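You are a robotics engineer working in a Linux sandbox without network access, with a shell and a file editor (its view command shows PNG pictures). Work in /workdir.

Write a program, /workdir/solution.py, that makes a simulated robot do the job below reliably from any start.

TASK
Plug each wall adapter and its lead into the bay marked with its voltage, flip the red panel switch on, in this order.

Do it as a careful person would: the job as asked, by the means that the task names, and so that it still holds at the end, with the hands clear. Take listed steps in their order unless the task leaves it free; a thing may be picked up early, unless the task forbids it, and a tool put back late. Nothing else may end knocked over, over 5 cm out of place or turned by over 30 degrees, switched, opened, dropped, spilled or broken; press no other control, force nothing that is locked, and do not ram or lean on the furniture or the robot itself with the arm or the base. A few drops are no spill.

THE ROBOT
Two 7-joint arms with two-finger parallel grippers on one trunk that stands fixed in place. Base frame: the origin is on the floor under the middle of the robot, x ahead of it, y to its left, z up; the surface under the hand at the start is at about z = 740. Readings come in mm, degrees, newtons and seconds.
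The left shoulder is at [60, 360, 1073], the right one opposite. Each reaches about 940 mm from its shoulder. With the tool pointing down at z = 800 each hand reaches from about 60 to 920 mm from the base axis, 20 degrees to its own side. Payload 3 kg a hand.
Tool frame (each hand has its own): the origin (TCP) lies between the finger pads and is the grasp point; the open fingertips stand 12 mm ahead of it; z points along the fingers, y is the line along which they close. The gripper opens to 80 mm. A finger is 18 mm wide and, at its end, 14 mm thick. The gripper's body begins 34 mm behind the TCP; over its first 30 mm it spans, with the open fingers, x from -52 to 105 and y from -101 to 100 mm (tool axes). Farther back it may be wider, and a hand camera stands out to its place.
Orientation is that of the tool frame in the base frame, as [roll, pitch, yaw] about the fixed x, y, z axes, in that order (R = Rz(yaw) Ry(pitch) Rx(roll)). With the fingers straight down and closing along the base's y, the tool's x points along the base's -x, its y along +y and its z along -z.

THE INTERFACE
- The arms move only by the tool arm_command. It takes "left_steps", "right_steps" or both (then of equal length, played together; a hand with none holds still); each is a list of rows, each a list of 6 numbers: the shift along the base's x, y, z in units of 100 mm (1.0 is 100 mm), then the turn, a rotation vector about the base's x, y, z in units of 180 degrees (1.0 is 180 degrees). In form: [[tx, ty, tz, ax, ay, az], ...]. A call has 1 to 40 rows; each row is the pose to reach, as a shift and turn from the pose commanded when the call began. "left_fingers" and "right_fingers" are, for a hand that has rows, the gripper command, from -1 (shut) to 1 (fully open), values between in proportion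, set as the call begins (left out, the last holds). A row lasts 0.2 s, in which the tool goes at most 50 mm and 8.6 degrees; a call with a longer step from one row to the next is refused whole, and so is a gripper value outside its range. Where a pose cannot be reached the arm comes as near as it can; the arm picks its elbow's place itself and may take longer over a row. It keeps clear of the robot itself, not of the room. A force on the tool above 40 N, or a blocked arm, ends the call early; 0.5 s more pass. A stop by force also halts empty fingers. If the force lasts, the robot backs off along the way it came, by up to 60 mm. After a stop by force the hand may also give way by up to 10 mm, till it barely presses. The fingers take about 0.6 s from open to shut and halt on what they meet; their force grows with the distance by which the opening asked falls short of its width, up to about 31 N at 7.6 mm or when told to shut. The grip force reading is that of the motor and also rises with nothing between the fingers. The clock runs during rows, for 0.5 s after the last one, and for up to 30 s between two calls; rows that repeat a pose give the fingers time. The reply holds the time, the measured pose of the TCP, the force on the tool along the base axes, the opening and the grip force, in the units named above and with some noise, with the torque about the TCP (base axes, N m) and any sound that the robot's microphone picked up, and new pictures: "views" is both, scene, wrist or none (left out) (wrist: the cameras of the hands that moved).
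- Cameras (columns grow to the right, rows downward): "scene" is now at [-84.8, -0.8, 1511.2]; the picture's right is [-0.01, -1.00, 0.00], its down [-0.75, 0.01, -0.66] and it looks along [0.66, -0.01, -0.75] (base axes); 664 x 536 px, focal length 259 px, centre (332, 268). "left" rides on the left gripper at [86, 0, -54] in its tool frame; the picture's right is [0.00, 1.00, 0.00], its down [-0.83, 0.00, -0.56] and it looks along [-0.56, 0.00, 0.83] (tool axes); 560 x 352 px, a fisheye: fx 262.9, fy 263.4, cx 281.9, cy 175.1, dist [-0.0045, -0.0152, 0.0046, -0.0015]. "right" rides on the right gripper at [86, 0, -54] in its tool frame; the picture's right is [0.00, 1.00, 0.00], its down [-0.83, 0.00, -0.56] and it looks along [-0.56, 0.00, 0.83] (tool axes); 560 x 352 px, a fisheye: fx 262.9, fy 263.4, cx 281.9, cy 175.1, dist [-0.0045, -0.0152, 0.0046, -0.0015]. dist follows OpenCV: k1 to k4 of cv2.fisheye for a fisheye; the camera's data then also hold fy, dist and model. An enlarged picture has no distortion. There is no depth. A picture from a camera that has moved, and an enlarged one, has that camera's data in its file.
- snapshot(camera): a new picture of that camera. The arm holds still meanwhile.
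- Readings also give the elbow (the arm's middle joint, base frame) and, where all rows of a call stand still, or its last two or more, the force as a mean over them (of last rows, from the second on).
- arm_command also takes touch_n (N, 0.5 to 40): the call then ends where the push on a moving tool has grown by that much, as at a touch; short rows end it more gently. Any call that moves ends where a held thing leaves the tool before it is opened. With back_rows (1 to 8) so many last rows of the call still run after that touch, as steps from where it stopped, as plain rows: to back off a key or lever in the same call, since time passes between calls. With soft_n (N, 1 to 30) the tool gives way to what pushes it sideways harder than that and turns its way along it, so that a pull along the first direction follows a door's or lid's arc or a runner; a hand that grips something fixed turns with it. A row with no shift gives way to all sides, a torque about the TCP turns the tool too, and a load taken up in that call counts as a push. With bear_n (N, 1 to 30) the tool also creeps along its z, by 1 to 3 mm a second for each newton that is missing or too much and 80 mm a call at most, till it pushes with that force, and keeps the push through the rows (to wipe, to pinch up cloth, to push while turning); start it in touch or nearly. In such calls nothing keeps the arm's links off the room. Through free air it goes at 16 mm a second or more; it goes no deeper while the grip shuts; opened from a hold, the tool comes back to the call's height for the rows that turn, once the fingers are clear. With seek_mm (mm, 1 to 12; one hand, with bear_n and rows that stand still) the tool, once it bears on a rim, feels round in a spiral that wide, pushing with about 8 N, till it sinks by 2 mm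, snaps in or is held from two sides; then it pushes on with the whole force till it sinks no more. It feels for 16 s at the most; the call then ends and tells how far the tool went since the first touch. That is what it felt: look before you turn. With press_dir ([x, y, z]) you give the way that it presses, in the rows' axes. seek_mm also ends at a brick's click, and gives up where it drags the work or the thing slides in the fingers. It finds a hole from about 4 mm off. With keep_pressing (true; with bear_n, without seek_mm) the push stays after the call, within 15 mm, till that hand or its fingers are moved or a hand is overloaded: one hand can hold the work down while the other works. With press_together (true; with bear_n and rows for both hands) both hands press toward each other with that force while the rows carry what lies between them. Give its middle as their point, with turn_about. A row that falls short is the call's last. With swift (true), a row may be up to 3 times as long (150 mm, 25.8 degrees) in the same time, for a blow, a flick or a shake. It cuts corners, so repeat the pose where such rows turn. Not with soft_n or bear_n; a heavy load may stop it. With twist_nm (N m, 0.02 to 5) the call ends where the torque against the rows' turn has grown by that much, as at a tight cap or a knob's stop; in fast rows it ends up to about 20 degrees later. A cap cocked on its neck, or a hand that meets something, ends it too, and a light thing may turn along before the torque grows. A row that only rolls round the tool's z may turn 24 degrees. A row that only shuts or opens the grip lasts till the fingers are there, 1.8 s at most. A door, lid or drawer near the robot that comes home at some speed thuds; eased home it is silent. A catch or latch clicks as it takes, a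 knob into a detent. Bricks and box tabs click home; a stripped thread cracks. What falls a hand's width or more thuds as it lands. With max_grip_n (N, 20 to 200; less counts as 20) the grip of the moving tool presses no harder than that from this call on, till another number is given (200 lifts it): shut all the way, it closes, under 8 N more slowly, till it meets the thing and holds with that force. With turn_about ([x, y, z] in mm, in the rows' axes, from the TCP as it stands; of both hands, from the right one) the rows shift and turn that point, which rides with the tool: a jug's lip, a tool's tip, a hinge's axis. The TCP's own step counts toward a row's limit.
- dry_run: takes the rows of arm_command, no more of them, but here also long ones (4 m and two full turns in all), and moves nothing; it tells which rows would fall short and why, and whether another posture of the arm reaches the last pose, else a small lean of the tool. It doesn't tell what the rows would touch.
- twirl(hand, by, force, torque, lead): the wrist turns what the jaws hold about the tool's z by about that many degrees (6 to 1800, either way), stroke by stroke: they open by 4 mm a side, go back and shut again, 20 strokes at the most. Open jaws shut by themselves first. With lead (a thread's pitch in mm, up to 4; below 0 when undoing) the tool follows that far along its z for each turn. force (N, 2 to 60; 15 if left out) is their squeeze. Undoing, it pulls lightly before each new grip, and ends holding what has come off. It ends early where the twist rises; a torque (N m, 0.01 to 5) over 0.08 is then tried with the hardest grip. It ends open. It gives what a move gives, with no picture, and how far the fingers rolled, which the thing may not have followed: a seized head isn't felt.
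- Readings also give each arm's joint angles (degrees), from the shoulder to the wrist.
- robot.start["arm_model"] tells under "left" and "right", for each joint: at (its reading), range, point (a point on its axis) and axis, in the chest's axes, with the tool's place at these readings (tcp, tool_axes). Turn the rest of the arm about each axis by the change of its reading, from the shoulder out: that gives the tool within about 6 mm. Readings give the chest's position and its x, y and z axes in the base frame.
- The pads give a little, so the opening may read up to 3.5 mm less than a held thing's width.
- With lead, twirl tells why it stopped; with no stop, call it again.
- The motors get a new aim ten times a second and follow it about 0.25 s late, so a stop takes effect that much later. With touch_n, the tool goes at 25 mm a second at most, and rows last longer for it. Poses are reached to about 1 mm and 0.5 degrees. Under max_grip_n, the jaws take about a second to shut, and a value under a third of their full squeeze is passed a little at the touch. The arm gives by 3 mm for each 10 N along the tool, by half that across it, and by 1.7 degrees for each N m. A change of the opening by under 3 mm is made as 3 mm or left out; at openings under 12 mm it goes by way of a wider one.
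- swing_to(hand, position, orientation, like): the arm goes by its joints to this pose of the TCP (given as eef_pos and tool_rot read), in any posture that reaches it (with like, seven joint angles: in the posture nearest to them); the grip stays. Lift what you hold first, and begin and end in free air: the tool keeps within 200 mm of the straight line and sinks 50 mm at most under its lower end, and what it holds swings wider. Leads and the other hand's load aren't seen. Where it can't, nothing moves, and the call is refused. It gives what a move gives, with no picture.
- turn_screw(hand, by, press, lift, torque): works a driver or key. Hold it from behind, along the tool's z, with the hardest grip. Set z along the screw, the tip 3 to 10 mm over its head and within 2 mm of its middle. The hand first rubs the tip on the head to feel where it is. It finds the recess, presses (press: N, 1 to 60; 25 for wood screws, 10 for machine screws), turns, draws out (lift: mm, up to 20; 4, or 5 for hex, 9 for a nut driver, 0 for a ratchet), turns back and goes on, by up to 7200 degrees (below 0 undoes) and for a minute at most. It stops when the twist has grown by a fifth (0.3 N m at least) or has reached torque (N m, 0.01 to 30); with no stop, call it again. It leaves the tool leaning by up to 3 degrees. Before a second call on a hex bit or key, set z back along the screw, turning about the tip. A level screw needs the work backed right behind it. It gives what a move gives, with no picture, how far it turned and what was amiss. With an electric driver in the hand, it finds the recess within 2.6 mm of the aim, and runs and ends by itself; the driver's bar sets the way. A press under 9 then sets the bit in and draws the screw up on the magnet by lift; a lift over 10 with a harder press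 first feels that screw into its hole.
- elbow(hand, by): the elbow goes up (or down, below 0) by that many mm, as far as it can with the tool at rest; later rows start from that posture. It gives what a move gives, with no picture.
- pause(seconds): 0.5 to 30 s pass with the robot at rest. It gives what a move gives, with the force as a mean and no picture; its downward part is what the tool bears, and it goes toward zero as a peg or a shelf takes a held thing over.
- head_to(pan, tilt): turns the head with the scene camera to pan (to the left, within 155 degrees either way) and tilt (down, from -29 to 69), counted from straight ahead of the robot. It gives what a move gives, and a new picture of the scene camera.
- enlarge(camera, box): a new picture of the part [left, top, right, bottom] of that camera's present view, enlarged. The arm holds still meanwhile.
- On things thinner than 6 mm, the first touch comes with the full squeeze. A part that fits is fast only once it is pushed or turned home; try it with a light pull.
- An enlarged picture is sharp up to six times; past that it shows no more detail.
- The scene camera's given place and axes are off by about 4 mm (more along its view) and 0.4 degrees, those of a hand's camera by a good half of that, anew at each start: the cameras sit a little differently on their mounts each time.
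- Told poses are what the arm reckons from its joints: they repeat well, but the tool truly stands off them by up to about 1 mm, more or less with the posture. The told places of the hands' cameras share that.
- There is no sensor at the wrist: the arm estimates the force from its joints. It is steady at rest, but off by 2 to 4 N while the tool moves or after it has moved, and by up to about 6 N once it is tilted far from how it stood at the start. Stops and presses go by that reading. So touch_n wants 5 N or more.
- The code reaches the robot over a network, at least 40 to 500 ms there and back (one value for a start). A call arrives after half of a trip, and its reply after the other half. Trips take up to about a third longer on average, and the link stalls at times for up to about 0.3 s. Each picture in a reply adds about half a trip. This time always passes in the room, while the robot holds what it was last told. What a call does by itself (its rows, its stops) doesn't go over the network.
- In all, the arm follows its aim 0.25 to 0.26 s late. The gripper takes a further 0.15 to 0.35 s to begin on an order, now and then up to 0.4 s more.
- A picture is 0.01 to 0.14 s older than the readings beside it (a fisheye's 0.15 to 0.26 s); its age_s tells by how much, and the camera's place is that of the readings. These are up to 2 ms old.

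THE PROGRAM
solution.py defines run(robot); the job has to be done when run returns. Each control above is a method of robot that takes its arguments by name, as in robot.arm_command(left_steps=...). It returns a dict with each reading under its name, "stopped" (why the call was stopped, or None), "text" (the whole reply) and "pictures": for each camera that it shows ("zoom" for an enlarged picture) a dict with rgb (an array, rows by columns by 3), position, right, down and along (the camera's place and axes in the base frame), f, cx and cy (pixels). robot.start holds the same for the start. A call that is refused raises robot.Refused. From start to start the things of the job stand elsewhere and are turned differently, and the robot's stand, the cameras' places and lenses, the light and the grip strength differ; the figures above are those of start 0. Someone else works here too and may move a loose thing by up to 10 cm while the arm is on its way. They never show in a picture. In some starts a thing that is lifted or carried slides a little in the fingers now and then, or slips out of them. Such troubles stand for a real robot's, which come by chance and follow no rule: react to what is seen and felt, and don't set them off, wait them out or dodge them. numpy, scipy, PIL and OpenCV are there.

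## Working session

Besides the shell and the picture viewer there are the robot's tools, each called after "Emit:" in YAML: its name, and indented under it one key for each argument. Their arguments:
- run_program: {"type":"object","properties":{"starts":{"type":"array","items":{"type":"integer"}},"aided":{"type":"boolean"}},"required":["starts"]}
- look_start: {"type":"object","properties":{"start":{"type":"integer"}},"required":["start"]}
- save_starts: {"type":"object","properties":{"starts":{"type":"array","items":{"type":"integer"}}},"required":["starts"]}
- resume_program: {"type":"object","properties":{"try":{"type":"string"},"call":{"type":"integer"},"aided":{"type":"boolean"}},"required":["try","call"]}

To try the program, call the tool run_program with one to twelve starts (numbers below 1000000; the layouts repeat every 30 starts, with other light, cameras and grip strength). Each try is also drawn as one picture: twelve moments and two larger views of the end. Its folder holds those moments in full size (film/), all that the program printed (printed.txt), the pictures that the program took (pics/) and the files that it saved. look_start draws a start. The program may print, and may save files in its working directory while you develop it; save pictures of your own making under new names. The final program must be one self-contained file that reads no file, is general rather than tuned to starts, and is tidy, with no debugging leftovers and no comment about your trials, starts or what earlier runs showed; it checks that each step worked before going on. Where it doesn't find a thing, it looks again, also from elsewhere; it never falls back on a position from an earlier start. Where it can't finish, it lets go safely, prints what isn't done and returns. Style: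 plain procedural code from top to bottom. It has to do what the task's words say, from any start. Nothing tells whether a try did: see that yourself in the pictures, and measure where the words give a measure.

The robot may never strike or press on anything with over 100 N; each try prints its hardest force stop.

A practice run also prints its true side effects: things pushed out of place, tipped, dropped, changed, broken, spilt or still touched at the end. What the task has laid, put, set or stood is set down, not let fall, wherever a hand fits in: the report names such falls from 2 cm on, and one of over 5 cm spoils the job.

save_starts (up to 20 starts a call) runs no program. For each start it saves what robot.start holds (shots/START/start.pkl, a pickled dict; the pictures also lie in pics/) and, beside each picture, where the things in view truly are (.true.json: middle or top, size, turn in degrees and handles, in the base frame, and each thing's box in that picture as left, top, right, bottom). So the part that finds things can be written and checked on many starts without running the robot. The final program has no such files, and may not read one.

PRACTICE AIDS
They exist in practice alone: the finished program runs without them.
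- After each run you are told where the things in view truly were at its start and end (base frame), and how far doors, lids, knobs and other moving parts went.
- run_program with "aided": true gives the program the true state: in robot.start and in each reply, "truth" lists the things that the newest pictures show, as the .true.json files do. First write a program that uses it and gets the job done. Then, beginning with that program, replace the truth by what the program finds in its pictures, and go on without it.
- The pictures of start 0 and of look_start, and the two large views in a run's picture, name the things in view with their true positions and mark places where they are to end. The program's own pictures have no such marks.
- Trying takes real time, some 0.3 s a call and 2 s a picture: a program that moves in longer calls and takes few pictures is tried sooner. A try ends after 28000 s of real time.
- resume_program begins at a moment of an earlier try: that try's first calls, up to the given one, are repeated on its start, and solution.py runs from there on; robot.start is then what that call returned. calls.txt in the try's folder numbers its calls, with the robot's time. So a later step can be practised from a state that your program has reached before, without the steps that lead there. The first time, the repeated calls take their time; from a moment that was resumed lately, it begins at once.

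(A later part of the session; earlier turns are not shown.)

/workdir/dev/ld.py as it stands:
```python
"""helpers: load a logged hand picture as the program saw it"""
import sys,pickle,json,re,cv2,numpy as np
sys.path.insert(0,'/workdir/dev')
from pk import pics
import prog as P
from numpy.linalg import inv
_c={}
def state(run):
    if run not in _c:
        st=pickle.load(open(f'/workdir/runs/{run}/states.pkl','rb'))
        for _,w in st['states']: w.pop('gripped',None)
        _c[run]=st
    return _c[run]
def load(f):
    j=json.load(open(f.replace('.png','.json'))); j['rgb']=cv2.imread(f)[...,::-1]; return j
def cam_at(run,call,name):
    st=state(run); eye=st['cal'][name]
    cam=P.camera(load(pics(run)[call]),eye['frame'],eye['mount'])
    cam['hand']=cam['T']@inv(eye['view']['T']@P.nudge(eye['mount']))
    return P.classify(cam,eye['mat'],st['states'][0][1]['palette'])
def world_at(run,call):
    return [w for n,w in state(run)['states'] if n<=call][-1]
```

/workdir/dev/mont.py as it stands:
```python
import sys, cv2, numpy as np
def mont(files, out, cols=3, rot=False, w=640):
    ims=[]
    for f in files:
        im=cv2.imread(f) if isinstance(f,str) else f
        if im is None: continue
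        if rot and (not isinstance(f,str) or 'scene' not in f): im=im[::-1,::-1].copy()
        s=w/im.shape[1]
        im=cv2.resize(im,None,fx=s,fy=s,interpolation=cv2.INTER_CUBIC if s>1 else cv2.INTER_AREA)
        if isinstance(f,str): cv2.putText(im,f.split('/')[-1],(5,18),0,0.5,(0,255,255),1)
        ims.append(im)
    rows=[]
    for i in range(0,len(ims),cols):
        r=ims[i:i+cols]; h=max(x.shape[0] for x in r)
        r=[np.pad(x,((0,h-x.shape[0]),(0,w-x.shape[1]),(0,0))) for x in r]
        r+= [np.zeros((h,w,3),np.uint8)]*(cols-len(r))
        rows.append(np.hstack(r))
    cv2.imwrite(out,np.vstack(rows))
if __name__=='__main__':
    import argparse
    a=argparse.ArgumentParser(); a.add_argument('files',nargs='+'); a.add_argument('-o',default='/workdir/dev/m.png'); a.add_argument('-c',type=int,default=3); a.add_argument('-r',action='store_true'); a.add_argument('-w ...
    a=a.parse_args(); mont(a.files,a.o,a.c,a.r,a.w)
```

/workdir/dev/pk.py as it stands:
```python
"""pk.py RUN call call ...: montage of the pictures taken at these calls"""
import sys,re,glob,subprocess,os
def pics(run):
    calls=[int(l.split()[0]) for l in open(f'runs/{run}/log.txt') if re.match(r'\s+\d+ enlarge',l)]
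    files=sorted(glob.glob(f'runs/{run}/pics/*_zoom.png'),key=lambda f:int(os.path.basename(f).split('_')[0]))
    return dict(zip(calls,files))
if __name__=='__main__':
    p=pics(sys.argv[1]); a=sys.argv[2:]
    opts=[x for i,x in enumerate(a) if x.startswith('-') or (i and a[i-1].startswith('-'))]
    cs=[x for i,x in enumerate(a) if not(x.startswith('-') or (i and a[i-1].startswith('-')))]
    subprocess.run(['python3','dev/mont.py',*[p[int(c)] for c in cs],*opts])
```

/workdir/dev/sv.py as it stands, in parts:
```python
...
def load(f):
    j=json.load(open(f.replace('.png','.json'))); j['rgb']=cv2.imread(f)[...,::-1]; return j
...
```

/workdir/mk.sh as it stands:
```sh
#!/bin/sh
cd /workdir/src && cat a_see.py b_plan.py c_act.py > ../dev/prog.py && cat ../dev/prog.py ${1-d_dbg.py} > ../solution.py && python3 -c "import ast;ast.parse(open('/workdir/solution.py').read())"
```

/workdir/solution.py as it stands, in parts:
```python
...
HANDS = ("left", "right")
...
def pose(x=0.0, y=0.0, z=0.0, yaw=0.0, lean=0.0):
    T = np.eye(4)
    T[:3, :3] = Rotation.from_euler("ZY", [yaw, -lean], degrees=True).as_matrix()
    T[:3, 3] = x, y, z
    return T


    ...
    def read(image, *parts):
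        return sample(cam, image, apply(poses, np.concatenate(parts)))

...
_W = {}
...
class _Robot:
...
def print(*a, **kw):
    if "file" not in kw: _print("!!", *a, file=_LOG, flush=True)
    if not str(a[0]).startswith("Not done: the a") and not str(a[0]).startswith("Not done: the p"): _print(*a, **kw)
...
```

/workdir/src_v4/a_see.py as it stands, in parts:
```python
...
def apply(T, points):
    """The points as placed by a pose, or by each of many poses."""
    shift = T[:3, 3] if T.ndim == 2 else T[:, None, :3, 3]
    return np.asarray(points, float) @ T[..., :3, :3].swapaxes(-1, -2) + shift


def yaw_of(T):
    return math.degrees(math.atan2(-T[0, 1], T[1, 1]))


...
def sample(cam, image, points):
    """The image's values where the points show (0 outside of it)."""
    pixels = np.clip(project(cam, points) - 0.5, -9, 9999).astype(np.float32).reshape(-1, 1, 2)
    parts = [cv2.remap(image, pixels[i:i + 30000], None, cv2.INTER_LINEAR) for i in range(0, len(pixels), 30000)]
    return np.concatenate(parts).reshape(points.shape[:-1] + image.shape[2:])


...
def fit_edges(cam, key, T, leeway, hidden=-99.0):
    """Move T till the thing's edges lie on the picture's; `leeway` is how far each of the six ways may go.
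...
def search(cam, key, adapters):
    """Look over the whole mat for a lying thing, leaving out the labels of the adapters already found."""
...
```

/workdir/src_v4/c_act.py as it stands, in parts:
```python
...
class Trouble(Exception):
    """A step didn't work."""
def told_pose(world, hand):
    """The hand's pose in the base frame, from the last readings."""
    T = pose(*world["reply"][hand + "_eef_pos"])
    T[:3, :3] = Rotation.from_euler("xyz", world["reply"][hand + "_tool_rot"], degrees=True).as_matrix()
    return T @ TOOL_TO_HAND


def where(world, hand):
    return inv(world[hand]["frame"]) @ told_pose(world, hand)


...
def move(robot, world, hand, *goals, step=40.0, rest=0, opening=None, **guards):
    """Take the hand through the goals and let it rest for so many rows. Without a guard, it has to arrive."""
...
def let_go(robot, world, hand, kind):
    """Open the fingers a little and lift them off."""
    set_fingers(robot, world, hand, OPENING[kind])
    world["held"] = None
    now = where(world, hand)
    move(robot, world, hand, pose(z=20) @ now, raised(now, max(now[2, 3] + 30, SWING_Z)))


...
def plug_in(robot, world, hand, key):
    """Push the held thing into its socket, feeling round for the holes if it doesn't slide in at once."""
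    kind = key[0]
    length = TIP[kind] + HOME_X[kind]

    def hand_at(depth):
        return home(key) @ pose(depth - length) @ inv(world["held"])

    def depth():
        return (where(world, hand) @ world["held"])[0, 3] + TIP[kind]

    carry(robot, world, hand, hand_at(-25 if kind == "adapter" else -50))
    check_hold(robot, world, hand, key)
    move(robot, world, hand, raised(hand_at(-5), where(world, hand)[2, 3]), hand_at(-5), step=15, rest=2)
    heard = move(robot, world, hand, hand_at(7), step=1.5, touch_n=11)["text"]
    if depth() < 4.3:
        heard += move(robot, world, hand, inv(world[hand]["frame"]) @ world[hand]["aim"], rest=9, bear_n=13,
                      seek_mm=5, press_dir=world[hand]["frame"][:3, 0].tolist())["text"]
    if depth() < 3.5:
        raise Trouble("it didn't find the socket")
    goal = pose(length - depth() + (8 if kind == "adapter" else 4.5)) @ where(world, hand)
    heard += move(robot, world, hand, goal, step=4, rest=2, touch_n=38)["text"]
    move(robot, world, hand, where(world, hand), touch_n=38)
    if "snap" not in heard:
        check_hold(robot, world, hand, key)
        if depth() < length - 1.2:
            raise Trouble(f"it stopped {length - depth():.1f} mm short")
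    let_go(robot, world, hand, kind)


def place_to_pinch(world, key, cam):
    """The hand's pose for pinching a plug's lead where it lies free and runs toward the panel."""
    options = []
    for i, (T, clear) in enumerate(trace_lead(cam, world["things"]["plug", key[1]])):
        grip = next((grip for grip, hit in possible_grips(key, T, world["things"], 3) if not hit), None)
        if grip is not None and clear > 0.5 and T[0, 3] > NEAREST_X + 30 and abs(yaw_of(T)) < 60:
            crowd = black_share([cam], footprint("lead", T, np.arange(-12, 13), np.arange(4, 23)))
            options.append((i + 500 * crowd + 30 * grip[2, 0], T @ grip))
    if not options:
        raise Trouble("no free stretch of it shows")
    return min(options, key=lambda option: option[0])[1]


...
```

```bash
cd /workdir && python3 - <<'E'
import re
p='src/c_act.py'; s=open(p).read()
old=s[s.index('    goal = pose(length - depth() + (8 if'):s.index('def place_to_pinch')]
new='''    goal = pose(length - depth() + (8 if kind == "adapter" else 4.5)) @ where(world, hand)
    for rise in (0, -3, -6, 3, 6):
        heard += move(robot, world, hand, pose(z=rise) @ goal, step=4, rest=2, touch_n=38)["text"]
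        seated = "snap" in heard or depth() > length - 1.2
        if seated:
            break
    move(robot, world, hand, where(world, hand), touch_n=38)
    if not seated:
        raise Trouble(f"it stopped {length - depth():.1f} mm short")
    let_go(robot, world, hand, kind)


'''
s=s.replace(old,new)
s=s.replace('''"""Push the held thing into its socket, feeling round for the holes if it doesn't slide in at once."""''','''"""Push the held thing into its socket. Feel round for the holes if it misses, rock it up and down if it jams."""''')
open(p,'w').write(s)
E
cat > dev/mkres.py <<'E'
"""mkres.py RUN CALL 'code': solution.py that sets up the world as in RUN at CALL and then runs code"""
import sys,pickle,subprocess,numpy as np,base64,zlib
sys.path.insert(0,'dev')
run,call,code=sys.argv[1],int(sys.argv[2]),sys.argv[3]
st=pickle.load(open(f'runs/{run}/states.pkl','rb'))
w=[w for n,w in st['states'] if n<=call][-1]
w.pop('gripped',None)
for n,e in st['cal'].items():
    e=dict(e); e['view']=dict(e['view'],rgb=np.zeros(e['view']['rgb'].shape,np.uint8)); w[n]=e
blob=base64.b64encode(zlib.compress(pickle.dumps(w))).decode()
subprocess.run(['./mk.sh'])
open('solution.py','a').write(f'''
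import base64,zlib
def run(robot):
    robot=_W["robot"]=_Robot(robot)
    world=_W["w"]=pickle.loads(zlib.decompress(base64.b64decode("{blob}")))
    world["reply"]=robot.start if "left_eef_pos" in robot.start else robot.pause(seconds=0.5)
    for h in HANDS: world[h]["aim"]=told_pose(world,h)
    try:
'''+''.join('        '+l+'\n' for l in code.split('\n'))+'''    except Exception:
        print(traceback.format_exc())
''')
E
sed -n 60,66p runs/012_start70/calls.txt | cut -c1-200; grep -n "^ *9[0-3] " runs/012_start70/calls.txt | cut -c1-200
python3 dev/mkres.py 012_start70 90 'world["held"]=inv(pose(-5.4,0.5,10.7,0.2,25.1))
key=("plug",0)
world["survey"] = [look(robot, world, "scene", half_of_table(side)) for side in (1, -1)]
plug_in(robot,world,"right",key)
park(robot,world,"right")
survey(robot,world)'
```

```text
60 96.3 s arm_command
61 97.9 s arm_command
62 99.7 s swing_to
63 99.8 s enlarge
64 100.2 s enlarge
65 104.4 s swing_to
66 105.8 s arm_command
90:90 142.0 s arm_command
91:91 142.1 s enlarge
92:92 144.4 s arm_command
93:93 146.7 s arm_command
```

Emit:
resume_program:
  try: "012_start70"
  call: 90
  aided: true

```text
start 70: the program ran to its end; ended at 173 s after 15 calls; force stops 0; side effects: none; picture: runs/013_start70/film.png
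truly, at the start (base frame, mm): five volt lead middle [504.0, 124.0, 743.0]; five volt wall adapter middle [614.0, 170.0, 754.0], turned -83.0 degrees; five volt barrel plug middle [639.0, 117.0, 745.0], turned -83.0 degrees; nine volt lead middle [411.0, 268.0, 743.0]; nine volt wall adapter middle [528.0, 288.0, 754.0], turned -96.0 degrees; nine volt barrel plug middle [540.0, 230.0, 745.0], turned -96.0 degrees; twelve volt lead middle [463.0, -2.0, 743.0]; twelve volt wall adapter middle [569.0, 53.0, 754.0], turned -78.0 degrees; twelve volt barrel plug middle [597.0, 2.0, 745.0], turned -78.0 degrees; fifteen volt lead middle [478.0, -251.0, 743.0]; fifteen volt wall adapter middle [592.0, -218.0, 754.0], turned -89.0 degrees; fifteen volt barrel plug middle [610.0, -274.0, 745.0], turned -89.0 degrees; nineteen volt lead middle [509.0, -193.0, 744.0]; nineteen volt wall adapter middle [579.0, -97.0, 754.0], turned -52.0 degrees; nineteen volt barrel plug middle [628.0, -132.0, 745.0], turned -52.0 degrees; red panel switch middle [674.0, -287.0, 792.0], turned to -25.0 degrees (shut -25.0, open 25.0)
truly, at the end (base frame, mm): five volt lead middle [504.0, 124.0, 743.0]; five volt wall adapter middle [614.0, 170.0, 754.0], turned -83.0 degrees; five volt barrel plug middle [639.0, 117.0, 745.0], turned -83.0 degrees; nine volt lead middle [411.0, 268.0, 743.0]; nine volt wall adapter middle [528.0, 288.0, 754.0], turned -96.0 degrees; nine volt barrel plug middle [540.0, 230.0, 745.0], turned -96.0 degrees; twelve volt lead middle [463.0, -2.0, 743.0]; twelve volt wall adapter middle [569.0, 53.0, 754.0], turned -78.0 degrees; twelve volt barrel plug middle [597.0, 2.0, 745.0], turned -78.0 degrees; fifteen volt lead middle [451.0, -255.0, 744.0];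 fifteen volt wall adapter middle [545.0, -279.0, 754.0], turned -96.0 degrees; fifteen volt barrel plug middle [544.0, -337.0, 746.0], turned -95.0 degrees; nineteen volt lead middle [556.0, -213.0, 761.0]; nineteen volt wall adapter middle [664.0, -174.0, 780.0], turned -90.0 degrees; nineteen volt barrel plug middle [682.0, -226.0, 781.0], turned -89.0 degrees; red panel switch middle [674.0, -287.0, 792.0], turned to -25.0 degrees (shut -25.0, open 25.0)
truly, parts that move: red panel switch turns from -25 (shut) to 25 (open) degrees: -25 at the start, -25 to -25 on the way, -25 at the end
```

```bash
cd /workdir && python3 dev/lg.py 013_start70 | cut -c1-260; cat runs/013_start70/printed.txt
```

```text
3 t144 arm r (-78.1 62.2 793.1 y0.4 l25.1 r0.2) F [-0.8 -1.0 -0.9] w 9.9 off [-0.2 0.7 0.1] 0.3
4 enlarge
HOLD P19 (-73.2 61.6 782.5 y0.2 l-0.1 r0.1) grip (-5.4 0.4 10.7 y0.2 l25.1 r0.0) true [-73.3  62.1 785. ] yaw -89.0 tilt 80
5 t146 arm r (-32.8 61.8 790.7 y0.4 l25.1 r0.2) F [0.7 1.8 -1.0] w 9.9 off [0. 0.4 0. ] 0.3
6 t148 arm r (-25.5 61.8 791.1 y0.4 l25.1 r0.2) F [-0.6 1.1 -2.4] w 9.9 {touch_n: 11} [stopped in row 7 (right hand): TOUCH] off [-4.7 0.3 0.4] 0.3
7 t165 arm r (-19.9 61.0 789.4 y2.0 l23.8 r-2.3) F [-2.2 3.0 -1.5] w 9.9 {bear_n: 13 seek_mm: 5 } [the right tool went since the first touch: [4.4 -0.6 -2.3] stopped in row 10 (right hand): it sank and bears again or is held from two sides; the comma
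8 t166 arm r (-19.5 61.2 789.7 y1.9 l23.3 r-2.3) F [-19.2 -0.9 1.7] w 9.9 {touch_n: 38} off [-5.9 0.2 0.3] 0.5
9 t167 arm r (-15.6 61.5 788.6 y1.9 l23.9 r-2.3) F [-9.9 0.5 4.7] w 9.9 {touch_n: 38} [heard: snap] off [-2. 0.5 2.2] 0.1
10 t168 arm r (-15.6 61.5 788.6 y2.0 l23.8 r-2.3) F [-2.2 2.1 -0.6] w 9.9 {touch_n: 38} off [0. 0. 0.] 0.1
11 t169 arm r (-15.6 61.4 788.6 y2.0 l23.8 r-2.3) F [-1.6 2.1 -0.7] w 17.9 {f}
12 t171 arm r (-16.2 60.4 935.0 y2.0 l23.8 r-2.3) F [-0.6 1.4 0.0] w 17.9 off [-0.6 -1. 0. ] 0.0
13 t173 swi r (-73.5 -112.8 1039.5 y-0.0 l15.1 r0.1) F [0.1 3.1 -1.0] w 17.9
SV@15 A19*(-30 0 -0) A15(-149 8 -6) A12(-125 340 12) A9(-166 575 -6) A5(-80 458 7) P19*(-10 0 -0) P15(-150 -50 -5) P12(-96 289 12) P9(-152 517 -4) P5(-55 405 7)
```

```bash
cd /workdir && python3 dev/mkres.py 012_start70 112 'world["held"]=inv(pose(-5.7,0.0,10.7,0.2,24.8))
key=("plug",0)
world["survey"] = [look(robot, world, "scene", half_of_table(side)) for side in (1, -1)]
plug_in(robot,world,"right",key)
park(robot,world,"right")
survey(robot,world)'
```

```text
(no output)
```

Emit:
resume_program:
  try: "012_start70"
  call: 112
  aided: true

```text
start 70: the program ran to its end; ended at 194 s after 16 calls; force stops 0; side effects: none; picture: runs/014_start70/film.png
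truly, at the start (base frame, mm): five volt lead middle [504.0, 124.0, 743.0]; five volt wall adapter middle [614.0, 170.0, 754.0], turned -83.0 degrees; five volt barrel plug middle [639.0, 117.0, 745.0], turned -83.0 degrees; nine volt lead middle [411.0, 268.0, 743.0]; nine volt wall adapter middle [528.0, 288.0, 754.0], turned -96.0 degrees; nine volt barrel plug middle [540.0, 230.0, 745.0], turned -96.0 degrees; twelve volt lead middle [463.0, -2.0, 743.0]; twelve volt wall adapter middle [569.0, 53.0, 754.0], turned -78.0 degrees; twelve volt barrel plug middle [597.0, 2.0, 745.0], turned -78.0 degrees; fifteen volt lead middle [478.0, -251.0, 743.0]; fifteen volt wall adapter middle [592.0, -218.0, 754.0], turned -89.0 degrees; fifteen volt barrel plug middle [610.0, -274.0, 745.0], turned -89.0 degrees; nineteen volt lead middle [509.0, -193.0, 744.0]; nineteen volt wall adapter middle [579.0, -97.0, 754.0], turned -52.0 degrees; nineteen volt barrel plug middle [628.0, -132.0, 745.0], turned -52.0 degrees; red panel switch middle [674.0, -287.0, 792.0], turned to -25.0 degrees (shut -25.0, open 25.0)
truly, at the end (base frame, mm): five volt lead middle [504.0, 124.0, 743.0]; five volt wall adapter middle [614.0, 170.0, 754.0], turned -83.0 degrees; five volt barrel plug middle [639.0, 117.0, 745.0], turned -83.0 degrees; nine volt lead middle [411.0, 268.0, 743.0]; nine volt wall adapter middle [528.0, 288.0, 754.0], turned -96.0 degrees; nine volt barrel plug middle [540.0, 230.0, 745.0], turned -96.0 degrees; twelve volt lead middle [463.0, -2.0, 743.0]; twelve volt wall adapter middle [569.0, 53.0, 754.0], turned -78.0 degrees; twelve volt barrel plug middle [597.0, 2.0, 745.0], turned -78.0 degrees; fifteen volt lead middle [456.0, -254.0, 744.0];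 fifteen volt wall adapter middle [545.0, -284.0, 754.0], turned -96.0 degrees; fifteen volt barrel plug middle [544.0, -337.0, 746.0], turned -95.0 degrees; nineteen volt lead middle [554.0, -207.0, 752.0]; nineteen volt wall adapter middle [664.0, -174.0, 780.0], turned -90.0 degrees; nineteen volt barrel plug middle [651.0, -221.0, 746.0], turned -134.0 degrees; red panel switch middle [674.0, -287.0, 792.0], turned to -25.0 degrees (shut -25.0, open 25.0)
truly, parts that move: red panel switch turns from -25 (shut) to 25 (open) degrees: -25 at the start, -25 to -25 on the way, -25 at the end
```

```bash
cd /workdir && python3 dev/lg.py 014_start70 | cut -c1-260; cat runs/014_start70/printed.txt; python3 dev/pk.py 014_start70 4 -c 1 -w 700
```

```text
3 t177 arm r (-78.5 60.9 793.4 y0.5 l24.9 r0.1) F [-0.9 2.7 0.6] w 10.3 off [-0.3 -0.1 0.4] 0.3
4 enlarge
HOLD P19 (-73.6 61.2 782.7 y0.4 l-0.0 r-0.0) grip (-5.7 -0.1 10.7 y0.2 l24.8 r0.0) true [-74.3  61.1 786. ] yaw -79.0 tilt 71
5 t180 arm r (-33.4 60.7 791.3 y0.5 l24.9 r0.1) F [-0.4 2.5 -0.7] w 10.3 off [-0.3 -0.2 0.6] 0.3
6 t182 arm r (-23.4 61.6 791.8 y0.6 l24.8 r0.1) F [-6.4 1.5 -0.3] w 10.3 {touch_n: 11} off [-2.3 0.7 1.1] 0.4
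7 t184 arm r (-21.1 61.6 793.8 y0.7 l24.1 r0.0) F [-24.6 -4.8 3.7] w 10.3 {touch_n: 38} off [-7. -0. 2.] 0.7
8 t185 arm r (-21.1 61.6 793.6 y0.7 l24.4 r0.0) F [-25.4 -5.6 9.6] w 10.3 {touch_n: 38} off [-7. -0. 4.8] 0.4
9 t186 arm r (-20.0 61.5 790.6 y0.7 l24.6 r0.0) F [-24.2 -6.0 9.7] w 10.3 {touch_n: 38} off [-5.9 -0.1 4.8] 0.2
10 t188 arm r (-19.6 61.2 792.1 y0.8 l23.9 r0.0) F [-19.9 -2.6 -5.5] w 10.3 {touch_n: 38} off [-5.5 -0.4 -2.7] 0.9
11 t188 arm r (-20.1 61.2 792.5 y0.8 l23.8 r0.0) F [-4.1 0.0 -3.8] w 10.3 {touch_n: 38} off [-0.5 0. 0.4] 0.1
12 t189 arm r (-20.0 61.2 792.6 y0.8 l23.8 r0.0) F [-1.5 1.3 -1.4] w 18.2 {f}
13 t191 arm r (-20.8 60.9 936.0 y0.7 l23.8 r0.0) F [-0.6 2.1 -0.4] w 18.2 off [-0.8 -0.3 1. ] 0.1
14 t193 swi r (-72.8 -111.8 1040.2 y-0.0 l15.1 r-0.1) F [-0.6 1.7 -1.0] w 18.2
SV@16 A19*(-30 0 -0) A15(-148 4 -6) A12(-125 340 12) A9(-166 575 -6) A5(-80 458 7) P19(-42 64 -42) P15(-150 -50 -5) P12(-96 289 12) P9(-152 517 -4) P5(-55 404 8)
```

View /workdir/dev/m.png

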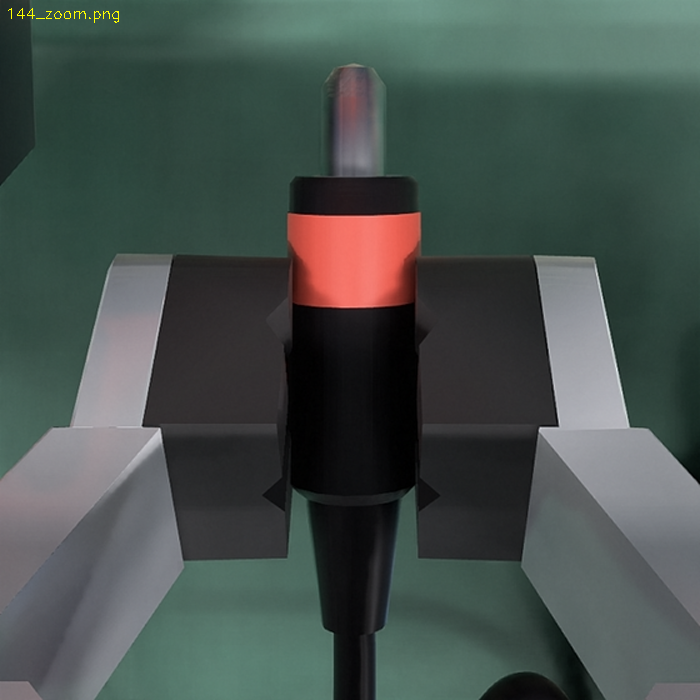

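```bash
cd /workdir && cat dev/t21.py; python3 - <<'E'
import glob,re,collections,numpy as np
res=collections.defaultdict(list)
for f in sorted(glob.glob('runs/01[0-2]_*/log.txt')):
    L=[l for l in open(f) if not l.strip().startswith('off')]
    for i,l in enumerate(L):
        if l.startswith('HOLD'):
            g=float(re.search(r'grip \(([-\d.]+)',l)[1]); kind=l.split()[1][0]
            nxt=[]
            for m in L[i+1:i+8]:
                if m.startswith(('HOLD','SURVEY','!!')) or 'enlarge' in m: break
                nxt.append(m)
            p=[m for m in nxt if "'touch_n': 38" in m]
            if len(p)>=2:
                x=float(re.search(r'\(([-\d.]+)',p[0])[1])-g
                res[kind,any('snap' in m for m in nxt)].append((x,f.split('/')[1],p[0].split()[0]))
for k,v in res.items():
    print(k,len(v),np.percentile([a[0] for a in v],[0,5,50,95,100]).round(1), v if not k[1] else '')
E
```

```text
"""between_fingers for plugs on logged pictures vs truth"""
from ld import *
import glob,os
N={'19':0,'15':1,'12':2,'9':3,'5':4}
res=[]
for d in sorted(glob.glob('/workdir/runs/011_*')):
    run=os.path.basename(d)
    if not os.path.exists(d+'/states.pkl'): continue
    L=open(d+'/log.txt').read().split('\n')
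    for i,l in enumerate(L):
        m=re.match(r'(TAKEN|HOLD) P(\d+) \(([^)]*)\) grip \(([^)]*)\).*true \[([^]]*)\]',l)
        if not m: continue
        e=re.match(r"\s+(\d+) enlarge \{'camera': '(\w+)'",L[i-1])
        cam=cam_at(run,int(e[1]),e[2]); v=[float(x.lstrip('ylr')) for x in m[3].split()]; tr=np.array([float(x) for x in m[5].split()])
        g=[float(x.lstrip('ylr')) for x in m[4].split()]
        T=P.pose(*v[:3],P.yaw_of(cam['hand']))
        T2=P.between_fingers(cam,('plug',N[m[2]]),T)
        if T2 is None: print('NONE',run,e[1]);continue
        res.append([*(np.array(v[:2])-tr[:2]),*(T2[:2,3]-tr[:2]),g[0],g[1],(inv(T2)@cam['hand'])[1,3]])
        if abs(T2[:2,3]-v[:2]).max()>0.5: print(run,e[1],m[1],np.round(res[-1],1))
res=np.array(res);print(len(res),res.mean(0).round(2),res.std(0).round(2))
for run,call,name,key in [('011_start8',210,'left',('plug',3)),('011_start5',249,'left',('plug',3)),('011_start5',261,'left',('plug',3)),('011_start40',153,'right',('plug',0)),('011_start40',338,'left',('plug',3)),('011_start39',306,'left',('plug',3)),('011_start39',209,'left',('plug',3)),('011_start39',222,'left',('plug',3))]:
    cam=cam_at(run,call,name)
    T=cam['hand']@inv(P.grip_of('plug',5.5,25)); T=P.pose(*T[:3,3],P.yaw_of(T))
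    T2=P.between_fingers(cam,key,T); print(run,call,None if T2 is None else (inv(T2)@cam['hand'])[:3,3].round(1))
('A', True) 151 [-30.7 -30.2 -29.3 -28.  -27.7] 
('P', True) 143 [-12.8 -12.5 -11.4 -10.3  -9.6] 
('P', False) 6 [-15.8 -15.8 -15.6 -12.3 -11.6] [(-15.799999999999999, '010_start2', '167'), (-11.600000000000001, '010_start36', '273'), (-14.200000000000001, '010_start41', '257'), (-15.6, '010_start41', '280'), (-15.6, '012_start70', '94'), (-15.5, '012_start70', '116')]
('A', False) 5 [-32.8 -32.8 -32.7 -32.1 -31.9] [(-32.7, '010_start37', '85'), (-32.7, '010_start37', '107'), (-32.8, '010_start37', '143'), (-32.7, '010_start37', '179'), (-31.900000000000002, '010_start8', '114')]
```

```bash
cd /workdir && python3 dev/lg.py 010_start36 268 282 | cut -c1-240; echo; python3 dev/lg.py 010_start2 161 170 | cut -c1-240; echo; python3 dev/lg.py 010_start41 251 284 | cut -c1-240 | grep -E "TAKEN|HOLD|38|!!"; grep -h -E "^(HOLD|TAKEN) P" runs/0*/log.txt | grep -o "tilt .*" | sort | uniq -c
```

```text
268 enlarge
TAKEN P5 (-131.5 383.7 745.6 y-23.3 l-0.0 r0.0) grip (-6.0 -0.5 10.0 y0.1 l25.0 r-0.2) was (-131.5 383.9 745.6 y-23.4 l-0.0 r0.0) true [-131.7  384.7  745. ] yaw -113.0 tilt 90
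269 t442 arm l (-78.1 508.7 792.9 y0.1 l25.3 r-0.4) F [-1.4 -2.1 -0.4] w 9.6 off [ 0.5 0.3 -0. ] 0.3
270 enlarge
HOLD P5 (-72.5 508.1 782.4 y-0.1 l0.3 r-0.2) grip (-6.7 -0.3 10.0 y0.1 l25.0 r-0.2) true [-72.8 508.7 782. ] yaw -90.0 tilt 90
271 t444 arm l (-34.1 508.7 789.9 y0.1 l25.3 r-0.5) F [-2.5 0.3 1.1] w 9.6 off [ 0.1 0.1 -0.1] 0.4
272 t446 arm l (-24.1 509.2 790.3 y0.1 l25.1 r-0.4) F [-10.3 2.3 1.1] w 9.6 {touch_n: 11} off [-1.9 0.6 0.3] 0.2
273 t448 arm l (-18.3 509.4 790.3 y0.1 l25.0 r-0.5) F [-14.1 3.1 -0.5] w 9.6 {touch_n: 38} off [-3. 0.2 0. ] 0.1
274 t448 arm l (-18.1 509.4 790.2 y0.1 l25.3 r-0.5) F [-3.3 0.5 -2.0] w 9.6 {touch_n: 38} off [ 0.2 0. -0.1] 0.3
275 enlarge
!! plug for bay 5: it doesnt show between the fingers
276 t451 arm l (-43.7 509.2 790.1 y0.1 l25.3 r-0.5) F [0.1 1.3 0.0] w 9.6 {touch_n: 35} off [ 0.6 -0.2 -0.1] 0.0
SPOT (-170.0 384.0 745.6 y0.0 l-0.0 r0.0)
277 t454 arm l (-176.3 384.0 790.2 y0.1 l25.3 r-0.5) F [-2.1 1.0 0.4] w 9.6 off [0.4 0.3 0.1] 0.4
278 t457 arm l (-176.0 383.9 756.6 y0.1 l25.3 r-0.5) F [-3.5 0.1 2.0] w 9.6 {touch_n: 9} off [ 0.3 -0.1 0.3] 0.0
279 t458 arm l (-176.1 383.9 756.7 y0.1 l25.3 r-0.5) F [-3.6 0.1 2.1] w 17.6 {f}
280 t460 arm l (-175.6 384.1 934.9 y0.0 l25.4 r-0.5) F [-0.6 1.1 -0.1] w 17.6 off [ 0.5 0.2 -0.1] 0.1
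281 t463 swi l (-24.0 686.8 1040.3 y0.1 l15.0 r-0.0) F [-2.4 -1.4 0.6] w 17.6

161 t301 arm l (-202.6 531.9 756.4 y68.8 l25.2 r-0.1) F [-0.4 0.8 0.7] w 9.8 {f}
162 enlarge
TAKEN P9 (-200.3 538.3 745.6 y68.9 l-0.0 r0.0) grip (-6.4 0.2 11.3 y-0.1 l25.0 r0.2) was (-199.8 539.4 745.6 y69.0 l-0.0 r0.0) true [-199.9  538.1  747. ] yaw 167.0 tilt 84
163 t306 arm l (-78.8 397.3 794.3 y-0.3 l25.4 r0.3) F [-1.6 1.1 0.2] w 9.8 off [0.2 0.1 0.9] 0.4
164 enlarge
HOLD P9 (-72.4 397.8 783.4 y-0.1 l0.1 r0.2) grip (-6.4 0.3 11.3 y-0.1 l25.0 r0.2) true [-72.6 398.4 785. ] yaw 98.0 tilt 84
165 t308 arm l (-33.8 397.7 791.4 y-0.3 l25.4 r0.2) F [0.5 2.2 0.9] w 9.8 off [0.1 0.3 0.1] 0.4
166 t311 arm l (-23.6 397.3 792.1 y-0.4 l25.2 r0.2) F [-7.7 1.8 1.3] w 9.8 {touch_n: 11} off [-1.7 -0. 0.8] 0.3
167 t312 arm l (-22.2 397.0 792.0 y-0.3 l24.6 r0.3) F [-21.4 4.9 -0.1] w 9.8 {touch_n: 38} off [-7.3 -0.3 -0.1] 0.6
168 t313 arm l (-22.3 397.0 792.0 y-0.3 l24.7 r0.3) F [-3.9 1.7 0.2] w 9.8 {touch_n: 38} off [-0.1 -0. 0. ] 0.1
169 enlarge
!! plug for bay 4: it doesnt show between the fingers
170 t315 arm l (-43.4 397.8 792.2 y-0.4 l24.8 r0.3) F [-0.5 1.4 0.0] w 9.8 {touch_n: 35} off [0.4 0.8 0.2] 0.1
SPOT (-150.0 540.0 745.6 y0.0 l-0.0 r0.0)

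TAKEN P9 (-154.3 504.5 745.6 y-38.3 l-0.0 r0.0) grip (-1.9 -0.3 13.2 y0.1 l25.2 r-0.3) was (-152.7 502.5 745.6 y-38.7 l-0.0 r0.0) true [-152.2  503.6  746. ] yaw 180.0 tilt 88
HOLD P9 (-68.1 397.2 782.2 y0.2 l-0.1 r-0.3) grip (-5.1 -0.5 13.2 y0.1 l25.2 r-0.3) true [-68.9 396.8 782. ] yaw -158.0 tilt 85
257 t419 arm l (-19.3 398.6 795.5 y-1.6 l21.9 r-0.7) F [-19.1 5.4 0.5] w 9.1 {touch_n: 38} off [-6.2 -0.1 0.1] 0.8
258 t420 arm l (-19.3 398.7 795.5 y-1.6 l22.0 r-0.7) F [-0.7 0.0 -1.8] w 9.1 {touch_n: 38} off [-0. 0.1 0. ] 0.1
!! plug for bay 4: it doesnt show between the fingers
268 t437 swi l (-150.2 538.3 935.3 y5.6 l25.1 r0.3) F [2.2 1.3 0.2] w 17.8
271 t440 arm l (-152.1 538.3 789.7 y6.4 l25.0 r-0.3) F [0.0 1.4 0.0] w 17.8 off [-0.2 -0. -0.1] 0.3
272 t443 arm l (-151.9 538.7 757.5 y6.2 l25.1 r-0.1) F [1.1 1.5 7.8] w 18.2 {touch_n: 9} off [0. 0.4 1.7] 0.2
TAKEN P9 (-145.6 541.0 745.6 y6.7 l-0.0 r0.0) grip (-5.5 -0.7 12.2 y-0.1 l25.0 r0.2) was (-146.4 538.9 745.6 y6.3 l-0.0 r0.0) true [-146.3  540.6  746. ] yaw -95.0 tilt 86
HOLD P9 (-72.8 396.5 782.0 y0.0 l-0.2 r-0.5) grip (-5.4 -0.5 12.2 y-0.1 l25.0 r0.2) true [-72.9 396.8 783. ] yaw -102.0 tilt 86
280 t460 arm l (-21.0 396.4 792.9 y0.7 l23.0 r1.4) F [-21.1 9.4 2.9] w 9.4 {touch_n: 38} off [-7.3 -0.2 0.2] 0.7
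281 t461 arm l (-21.1 396.4 792.9 y0.6 l23.1 r1.4) F [0.2 1.7 0.2] w 9.4 {touch_n: 38} off [-0.1 -0. 0. ] 0.1
!! plug for bay 4: it doesnt show between the fingers
      1 tilt 71
      1 tilt 78
      1 tilt 79
      1 tilt 80
      2 tilt 83
      4 tilt 84
      4 tilt 85
      3 tilt 86
      1 tilt 87
      3 tilt 88
     20 tilt 89
    207 tilt 90
     55 tilt 91
      8 tilt 92
      1 tilt 94
```

```bash
cd /workdir && ./mk.sh && cat > dev/t23.py <<'E'
"""collect held-plug pictures with truth"""
from ld import *
import glob,os
N={'19':0,'15':1,'12':2,'9':3,'5':4}
rows=[]
for d in sorted(glob.glob('/workdir/runs/0*_*')):
    run=os.path.basename(d)
    if not os.path.exists(d+'/log.txt'): continue
    L=open(d+'/log.txt').read().split('\n')
    for i,l in enumerate(L):
        m=re.match(r'(TAKEN|HOLD) P(\d+) \(([^)]*)\) grip \(([^)]*)\).*true \[([^]]*)\] yaw (\S+) tilt (\d+)',l)
        if not m: continue
        e=re.match(r"\s+(\d+) enlarge \{'camera': '(\w+)'",L[i-1])
        rows.append((run,int(e[1]),e[2],N[m[2]],m[1],[float(x.lstrip('ylr')) for x in m[3].split()],[float(x) for x in m[5].split()],int(m[7]),os.path.exists(d+'/states.pkl')))
pickle.dump(rows,open('/workdir/dev/rows23.pkl','wb'))
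for r in rows:
    if abs(r[7]-90)>1: print(r[:5],r[5][2],r[6][2],r[7:])
print(len(rows),sum(r[-1] for r in rows))
E
python3 dev/t23.py; ls runs/013_start70/pics | tail -5;ls runs/014_start70/pics | tail -5
```

```text
('009_start15', 65, 'right', 1, 'HOLD') 782.9 782.0 (94, True)
('010_start16', 301, 'right', 0, 'TAKEN') 745.6 746.0 (92, True)
('010_start2', 162, 'left', 3, 'TAKEN') 745.6 747.0 (84, True)
('010_start2', 164, 'left', 3, 'HOLD') 783.4 785.0 (84, True)
('010_start39', 161, 'left', 3, 'TAKEN') 745.6 746.0 (87, True)
('010_start39', 163, 'left', 3, 'HOLD') 781.0 781.0 (86, True)
('010_start40', 238, 'right', 0, 'TAKEN') 745.6 748.0 (78, True)
('010_start41', 251, 'left', 3, 'TAKEN') 745.6 746.0 (88, True)
('010_start41', 253, 'left', 3, 'HOLD') 782.2 782.0 (85, True)
('010_start41', 274, 'left', 3, 'TAKEN') 745.6 746.0 (86, True)
('010_start41', 276, 'left', 3, 'HOLD') 782.0 783.0 (86, True)
('010_start8', 88, 'right', 0, 'TAKEN') 745.6 747.0 (84, True)
('010_start8', 90, 'right', 0, 'HOLD') 782.4 783.0 (83, True)
('011_start1', 273, 'left', 3, 'TAKEN') 745.6 747.0 (92, False)
('011_start15', 127, 'right', 1, 'HOLD') 782.9 782.0 (92, True)
('011_start2', 219, 'left', 4, 'HOLD') 782.2 781.0 (92, False)
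('011_start39', 89, 'right', 0, 'TAKEN') 745.6 746.0 (92, True)
('011_start39', 91, 'right', 0, 'HOLD') 783.4 783.0 (92, True)
('011_start39', 234, 'left', 3, 'TAKEN') 745.6 747.0 (84, True)
('011_start40', 71, 'right', 0, 'TAKEN') 745.6 746.0 (85, True)
('011_start40', 85, 'right', 0, 'TAKEN') 745.6 747.0 (83, True)
('011_start40', 110, 'right', 0, 'TAKEN') 745.6 748.0 (79, True)
('011_start40', 165, 'right', 0, 'TAKEN') 745.6 747.0 (85, True)
('011_start40', 167, 'right', 0, 'HOLD') 782.5 784.0 (85, True)
('011_start40', 267, 'left', 4, 'HOLD') 782.1 783.0 (92, True)
('011_start42', 57, 'right', 0, 'TAKEN') 745.6 746.0 (92, True)
('011_start8', 190, 'left', 4, 'TAKEN') 745.6 746.0 (88, True)
('011_start8', 192, 'left', 4, 'HOLD') 782.9 783.0 (88, True)
('013_start70', 4, 'right', 0, 'HOLD') 782.5 785.0 (80, True)
('014_start70', 4, 'right', 0, 'HOLD') 782.7 786.0 (71, True)
312 273
117_zoom.png
128_zoom.json
128_zoom.png
129_zoom.json
129_zoom.png
144_zoom.png
156_zoom.json
156_zoom.png
157_zoom.json
157_zoom.png
```

```bash
cd /workdir && sed -i 's|    return dict(zip(calls,files))|    return dict(zip(calls,files[-len(calls):] if "enlarge" not in open(f"runs/{run}/log.txt").readline() or len(files)>len(calls)+3 else files))|' dev/pk.py && python3 - <<'E'
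import sys; sys.path.insert(0,'dev')
from pk import pics
import glob,re
for run in ('013_start70','014_start70','012_start70','009_start15'):
    p=pics(run); print(run,len(p),len(glob.glob(f'runs/{run}/pics/*_zoom.png')),list(p.items())[:3])
E
ls runs/013_start70/pics runs/014_start70/pics | tr '\n' ' '
```

```text
013_start70 5 5 [(1, 'runs/013_start70/pics/114_zoom.png'), (2, 'runs/013_start70/pics/115_zoom.png'), (4, 'runs/013_start70/pics/117_zoom.png')]
014_start70 5 5 [(1, 'runs/014_start70/pics/141_zoom.png'), (2, 'runs/014_start70/pics/142_zoom.png'), (4, 'runs/014_start70/pics/144_zoom.png')]
012_start70 171 171 [(1, 'runs/012_start70/pics/001_zoom.png'), (2, 'runs/012_start70/pics/002_zoom.png'), (5, 'runs/012_start70/pics/005_zoom.png')]
009_start15 31 31 [(1, 'runs/009_start15/pics/001_zoom.png'), (2, 'runs/009_start15/pics/002_zoom.png'), (5, 'runs/009_start15/pics/006_zoom.png')]
runs/013_start70/pics: 114_zoom.json 114_zoom.png 115_zoom.json 115_zoom.png 117_zoom.json 117_zoom.png 128_zoom.json 128_zoom.png 129_zoom.json 129_zoom.png  runs/014_start70/pics: 141_zoom.json 141_zoom.png 142_zoom.json 142_zoom.png 144_zoom.json 144_zoom.png 156_zoom.json 156_zoom.png 157_zoom.json 157_zoom.png 
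```

```bash
cd /workdir && sed -i 's|    return dict(zip(calls,files\[-len.*|    return dict(zip(calls,files))|' dev/pk.py && cat > dev/t24.py <<'E'
"""pitch of a held plug from the picture vs truth"""
from ld import *
rows=[r for r in pickle.load(open('/workdir/dev/rows23.pkl','rb')) if r[-1]]
rows=[r for i,r in enumerate(rows) if abs(r[7]-90)>1 or i%5==0]
def lean(T): return np.degrees(np.arcsin(T[2,0]))
out=[]
for r in rows:
    run,call,name,bay,what,v,tr,tilt,_=r
    cam=cam_at(run,call,name); key=('plug',bay)
    T=P.pose(*v[:3],P.yaw_of(cam['hand']))
    x,y,_=P.apply(inv(T),cam['hand'][:3,3]); T=T@P.pose(y=y)
    o=[]
    for lee in ([3,1,0,0,10,0],[3,1,1.5,0,10,0]):
        T2=P.fit_edges(cam,key,T,lee,x+11)
        o+=[np.nan]*2 if T2 is None else [lean(T2),T2[2,3]-tr[2]]
    out.append([tilt-90,*o])
    if abs(tilt-90)>1: print(run,call,what,bay,tilt-90,np.round(o,1))
out=np.array(out); lv=out[np.abs(out[:,0])<=1]
print(len(lv),np.nanmean(lv,0).round(2),np.nanstd(lv,0).round(2),np.nanmin(lv,0).round(1),np.nanmax(lv,0).round(1))
E
python3 dev/t24.py
```

```text
009_start15 65 HOLD 1 4 [ 20.4   0.9  10.9 -10.5]
010_start16 301 TAKEN 0 2 [16.8 -0.4 12.  -5.8]
010_start2 162 TAKEN 3 -6 [10.7 -1.4  6.4 -5.6]
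010_start2 164 HOLD 3 -6 [ 12.3  -1.6   0.8 -11.2]
010_start39 161 TAKEN 3 -3 [13.9 -0.4  5.9 -9.6]
010_start39 163 HOLD 3 -4 [16.2  0.   9.1 -7.5]
010_start40 238 TAKEN 0 -12 [  7.4  -2.4 -15.3 -13.7]
010_start41 251 TAKEN 3 -2 [nan nan nan nan]
010_start41 253 HOLD 3 -5 [15.   0.2  5.4 -9.4]
010_start41 274 TAKEN 3 -4 [13.4 -0.4  7.9 -5.9]
010_start41 276 HOLD 3 -4 [13.5 -1.   6.4 -8. ]
010_start8 88 TAKEN 0 -6 [13.1 -1.4  8.1 -6.9]
010_start8 90 HOLD 0 -7 [13.9 -0.6  8.5 -6.2]
011_start15 127 HOLD 1 2 [ 19.1   0.9   5.3 -13.6]
011_start39 89 TAKEN 0 2 [17.  -0.4 10.8 -6.8]
011_start39 91 HOLD 0 2 [18.   0.4 11.3 -7.3]
011_start39 234 TAKEN 3 -6 [ 9.  -1.4  5.8 -1.1]
011_start40 71 TAKEN 0 -5 [14.4 -0.4  6.2 -7.8]
011_start40 85 TAKEN 0 -7 [ nan  nan  4.6 -8.4]
011_start40 110 TAKEN 0 -11 [  nan   nan  -6.3 -11.7]
011_start40 165 TAKEN 0 -5 [ 12.7  -1.4  -4.1 -14.9]
011_start40 167 HOLD 0 -5 [ 15.1  -1.5   0.5 -13.8]
011_start40 267 HOLD 4 2 [21.6 -0.9 11.3 -9.8]
011_start42 57 TAKEN 0 2 [19.1 -0.4 15.  -6. ]
011_start8 190 TAKEN 4 -2 [15.2 -0.4  9.7 -6.1]
011_start8 192 HOLD 4 -2 [16.  -0.1  9.9 -6.9]
013_start70 4 HOLD 0 -10 [ 8.4 -2.5  1.5 -8. ]
014_start70 4 HOLD 0 -19 [ 4.5 -3.3 -3.4 -8.5]
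51 [ 0.12 16.76 -0.11  9.98 -7.79] [0.43 2.69 0.4  3.6  3.45] [ -1.    2.6  -0.7  -1.8 -18.4] [ 1.  22.3  0.6 20.9  0.1]
```

```bash
cd /workdir && cat > dev/t25.py <<'E'
from ld import *
from mont import mont
rows=[r for r in pickle.load(open('/workdir/dev/rows23.pkl','rb')) if r[-1] and r[4]=='HOLD']
sel=[r for r in rows if r[7]==90][::29][:4]+[r for r in rows if r[7]<=85][-4:]
ims=[]
for run,call,name,bay,what,v,tr,tilt,_ in sel:
    cam=cam_at(run,call,name)
    T=P.pose(*v[:3],P.yaw_of(cam['hand']))
    X,Y=np.meshgrid(np.arange(30,-32,-0.1),np.arange(13,-13,-0.1),indexing='ij')
    im=P.sample(cam,cam['rgb'],P.apply(T,np.stack([X,Y,0*X],-1).reshape(-1,3))).reshape(*X.shape,3)
    im=np.ascontiguousarray((255*(np.clip(im,0,255)/255)**0.7).astype(np.uint8)[...,::-1])
    for x in range(-30,31,5): cv2.line(im,(0,(30-x)*10),(12,(30-x)*10),(0,255,255)); cv2.putText(im,str(x),(14,(30-x)*10+4),0,0.35,(0,255,255))
    cv2.putText(im,f'{tilt-90} {np.round(P.apply(inv(T),cam["T"][:3,3]),0)}',(40,14),0,0.45,(0,255,255))
    ims.append(im)
cv2.imwrite('/workdir/dev/m.png',np.vstack([np.hstack(ims[:4]),np.hstack(ims[4:])]))
E
python3 dev/t25.py
```

```text
Traceback (most recent call last):
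  File "/workdir/dev/t25.py", line 15, in <module>
    cv2.imwrite('/workdir/dev/m.png',np.vstack([np.hstack(ims[:4]),np.hstack(ims[4:])]))
                                     ~~~~~~~~~^^^^^^^^^^^^^^^^^^^^^^^^^^^^^^^^^^^^^^^^^
ValueError: all the input array dimensions except for the concatenation axis must match exactly, but along dimension 1, the array at index 0 has size 1040 and the array at index 1 has size 780
```

View /workdir/dev/m.png

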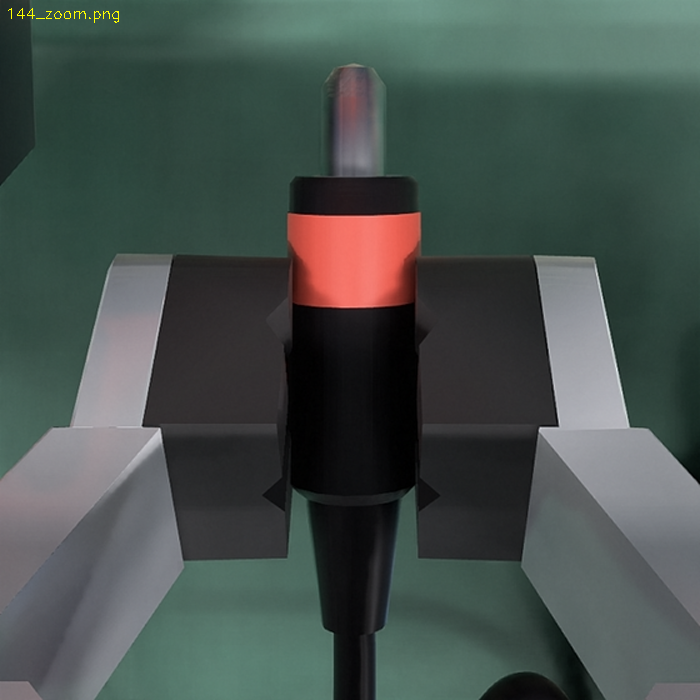

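```bash
cd /workdir && sed -i 's/\[::29\]\[:4\]/[::13][:4]/' dev/t25.py && python3 dev/t25.py
```

```text
(no output)
```

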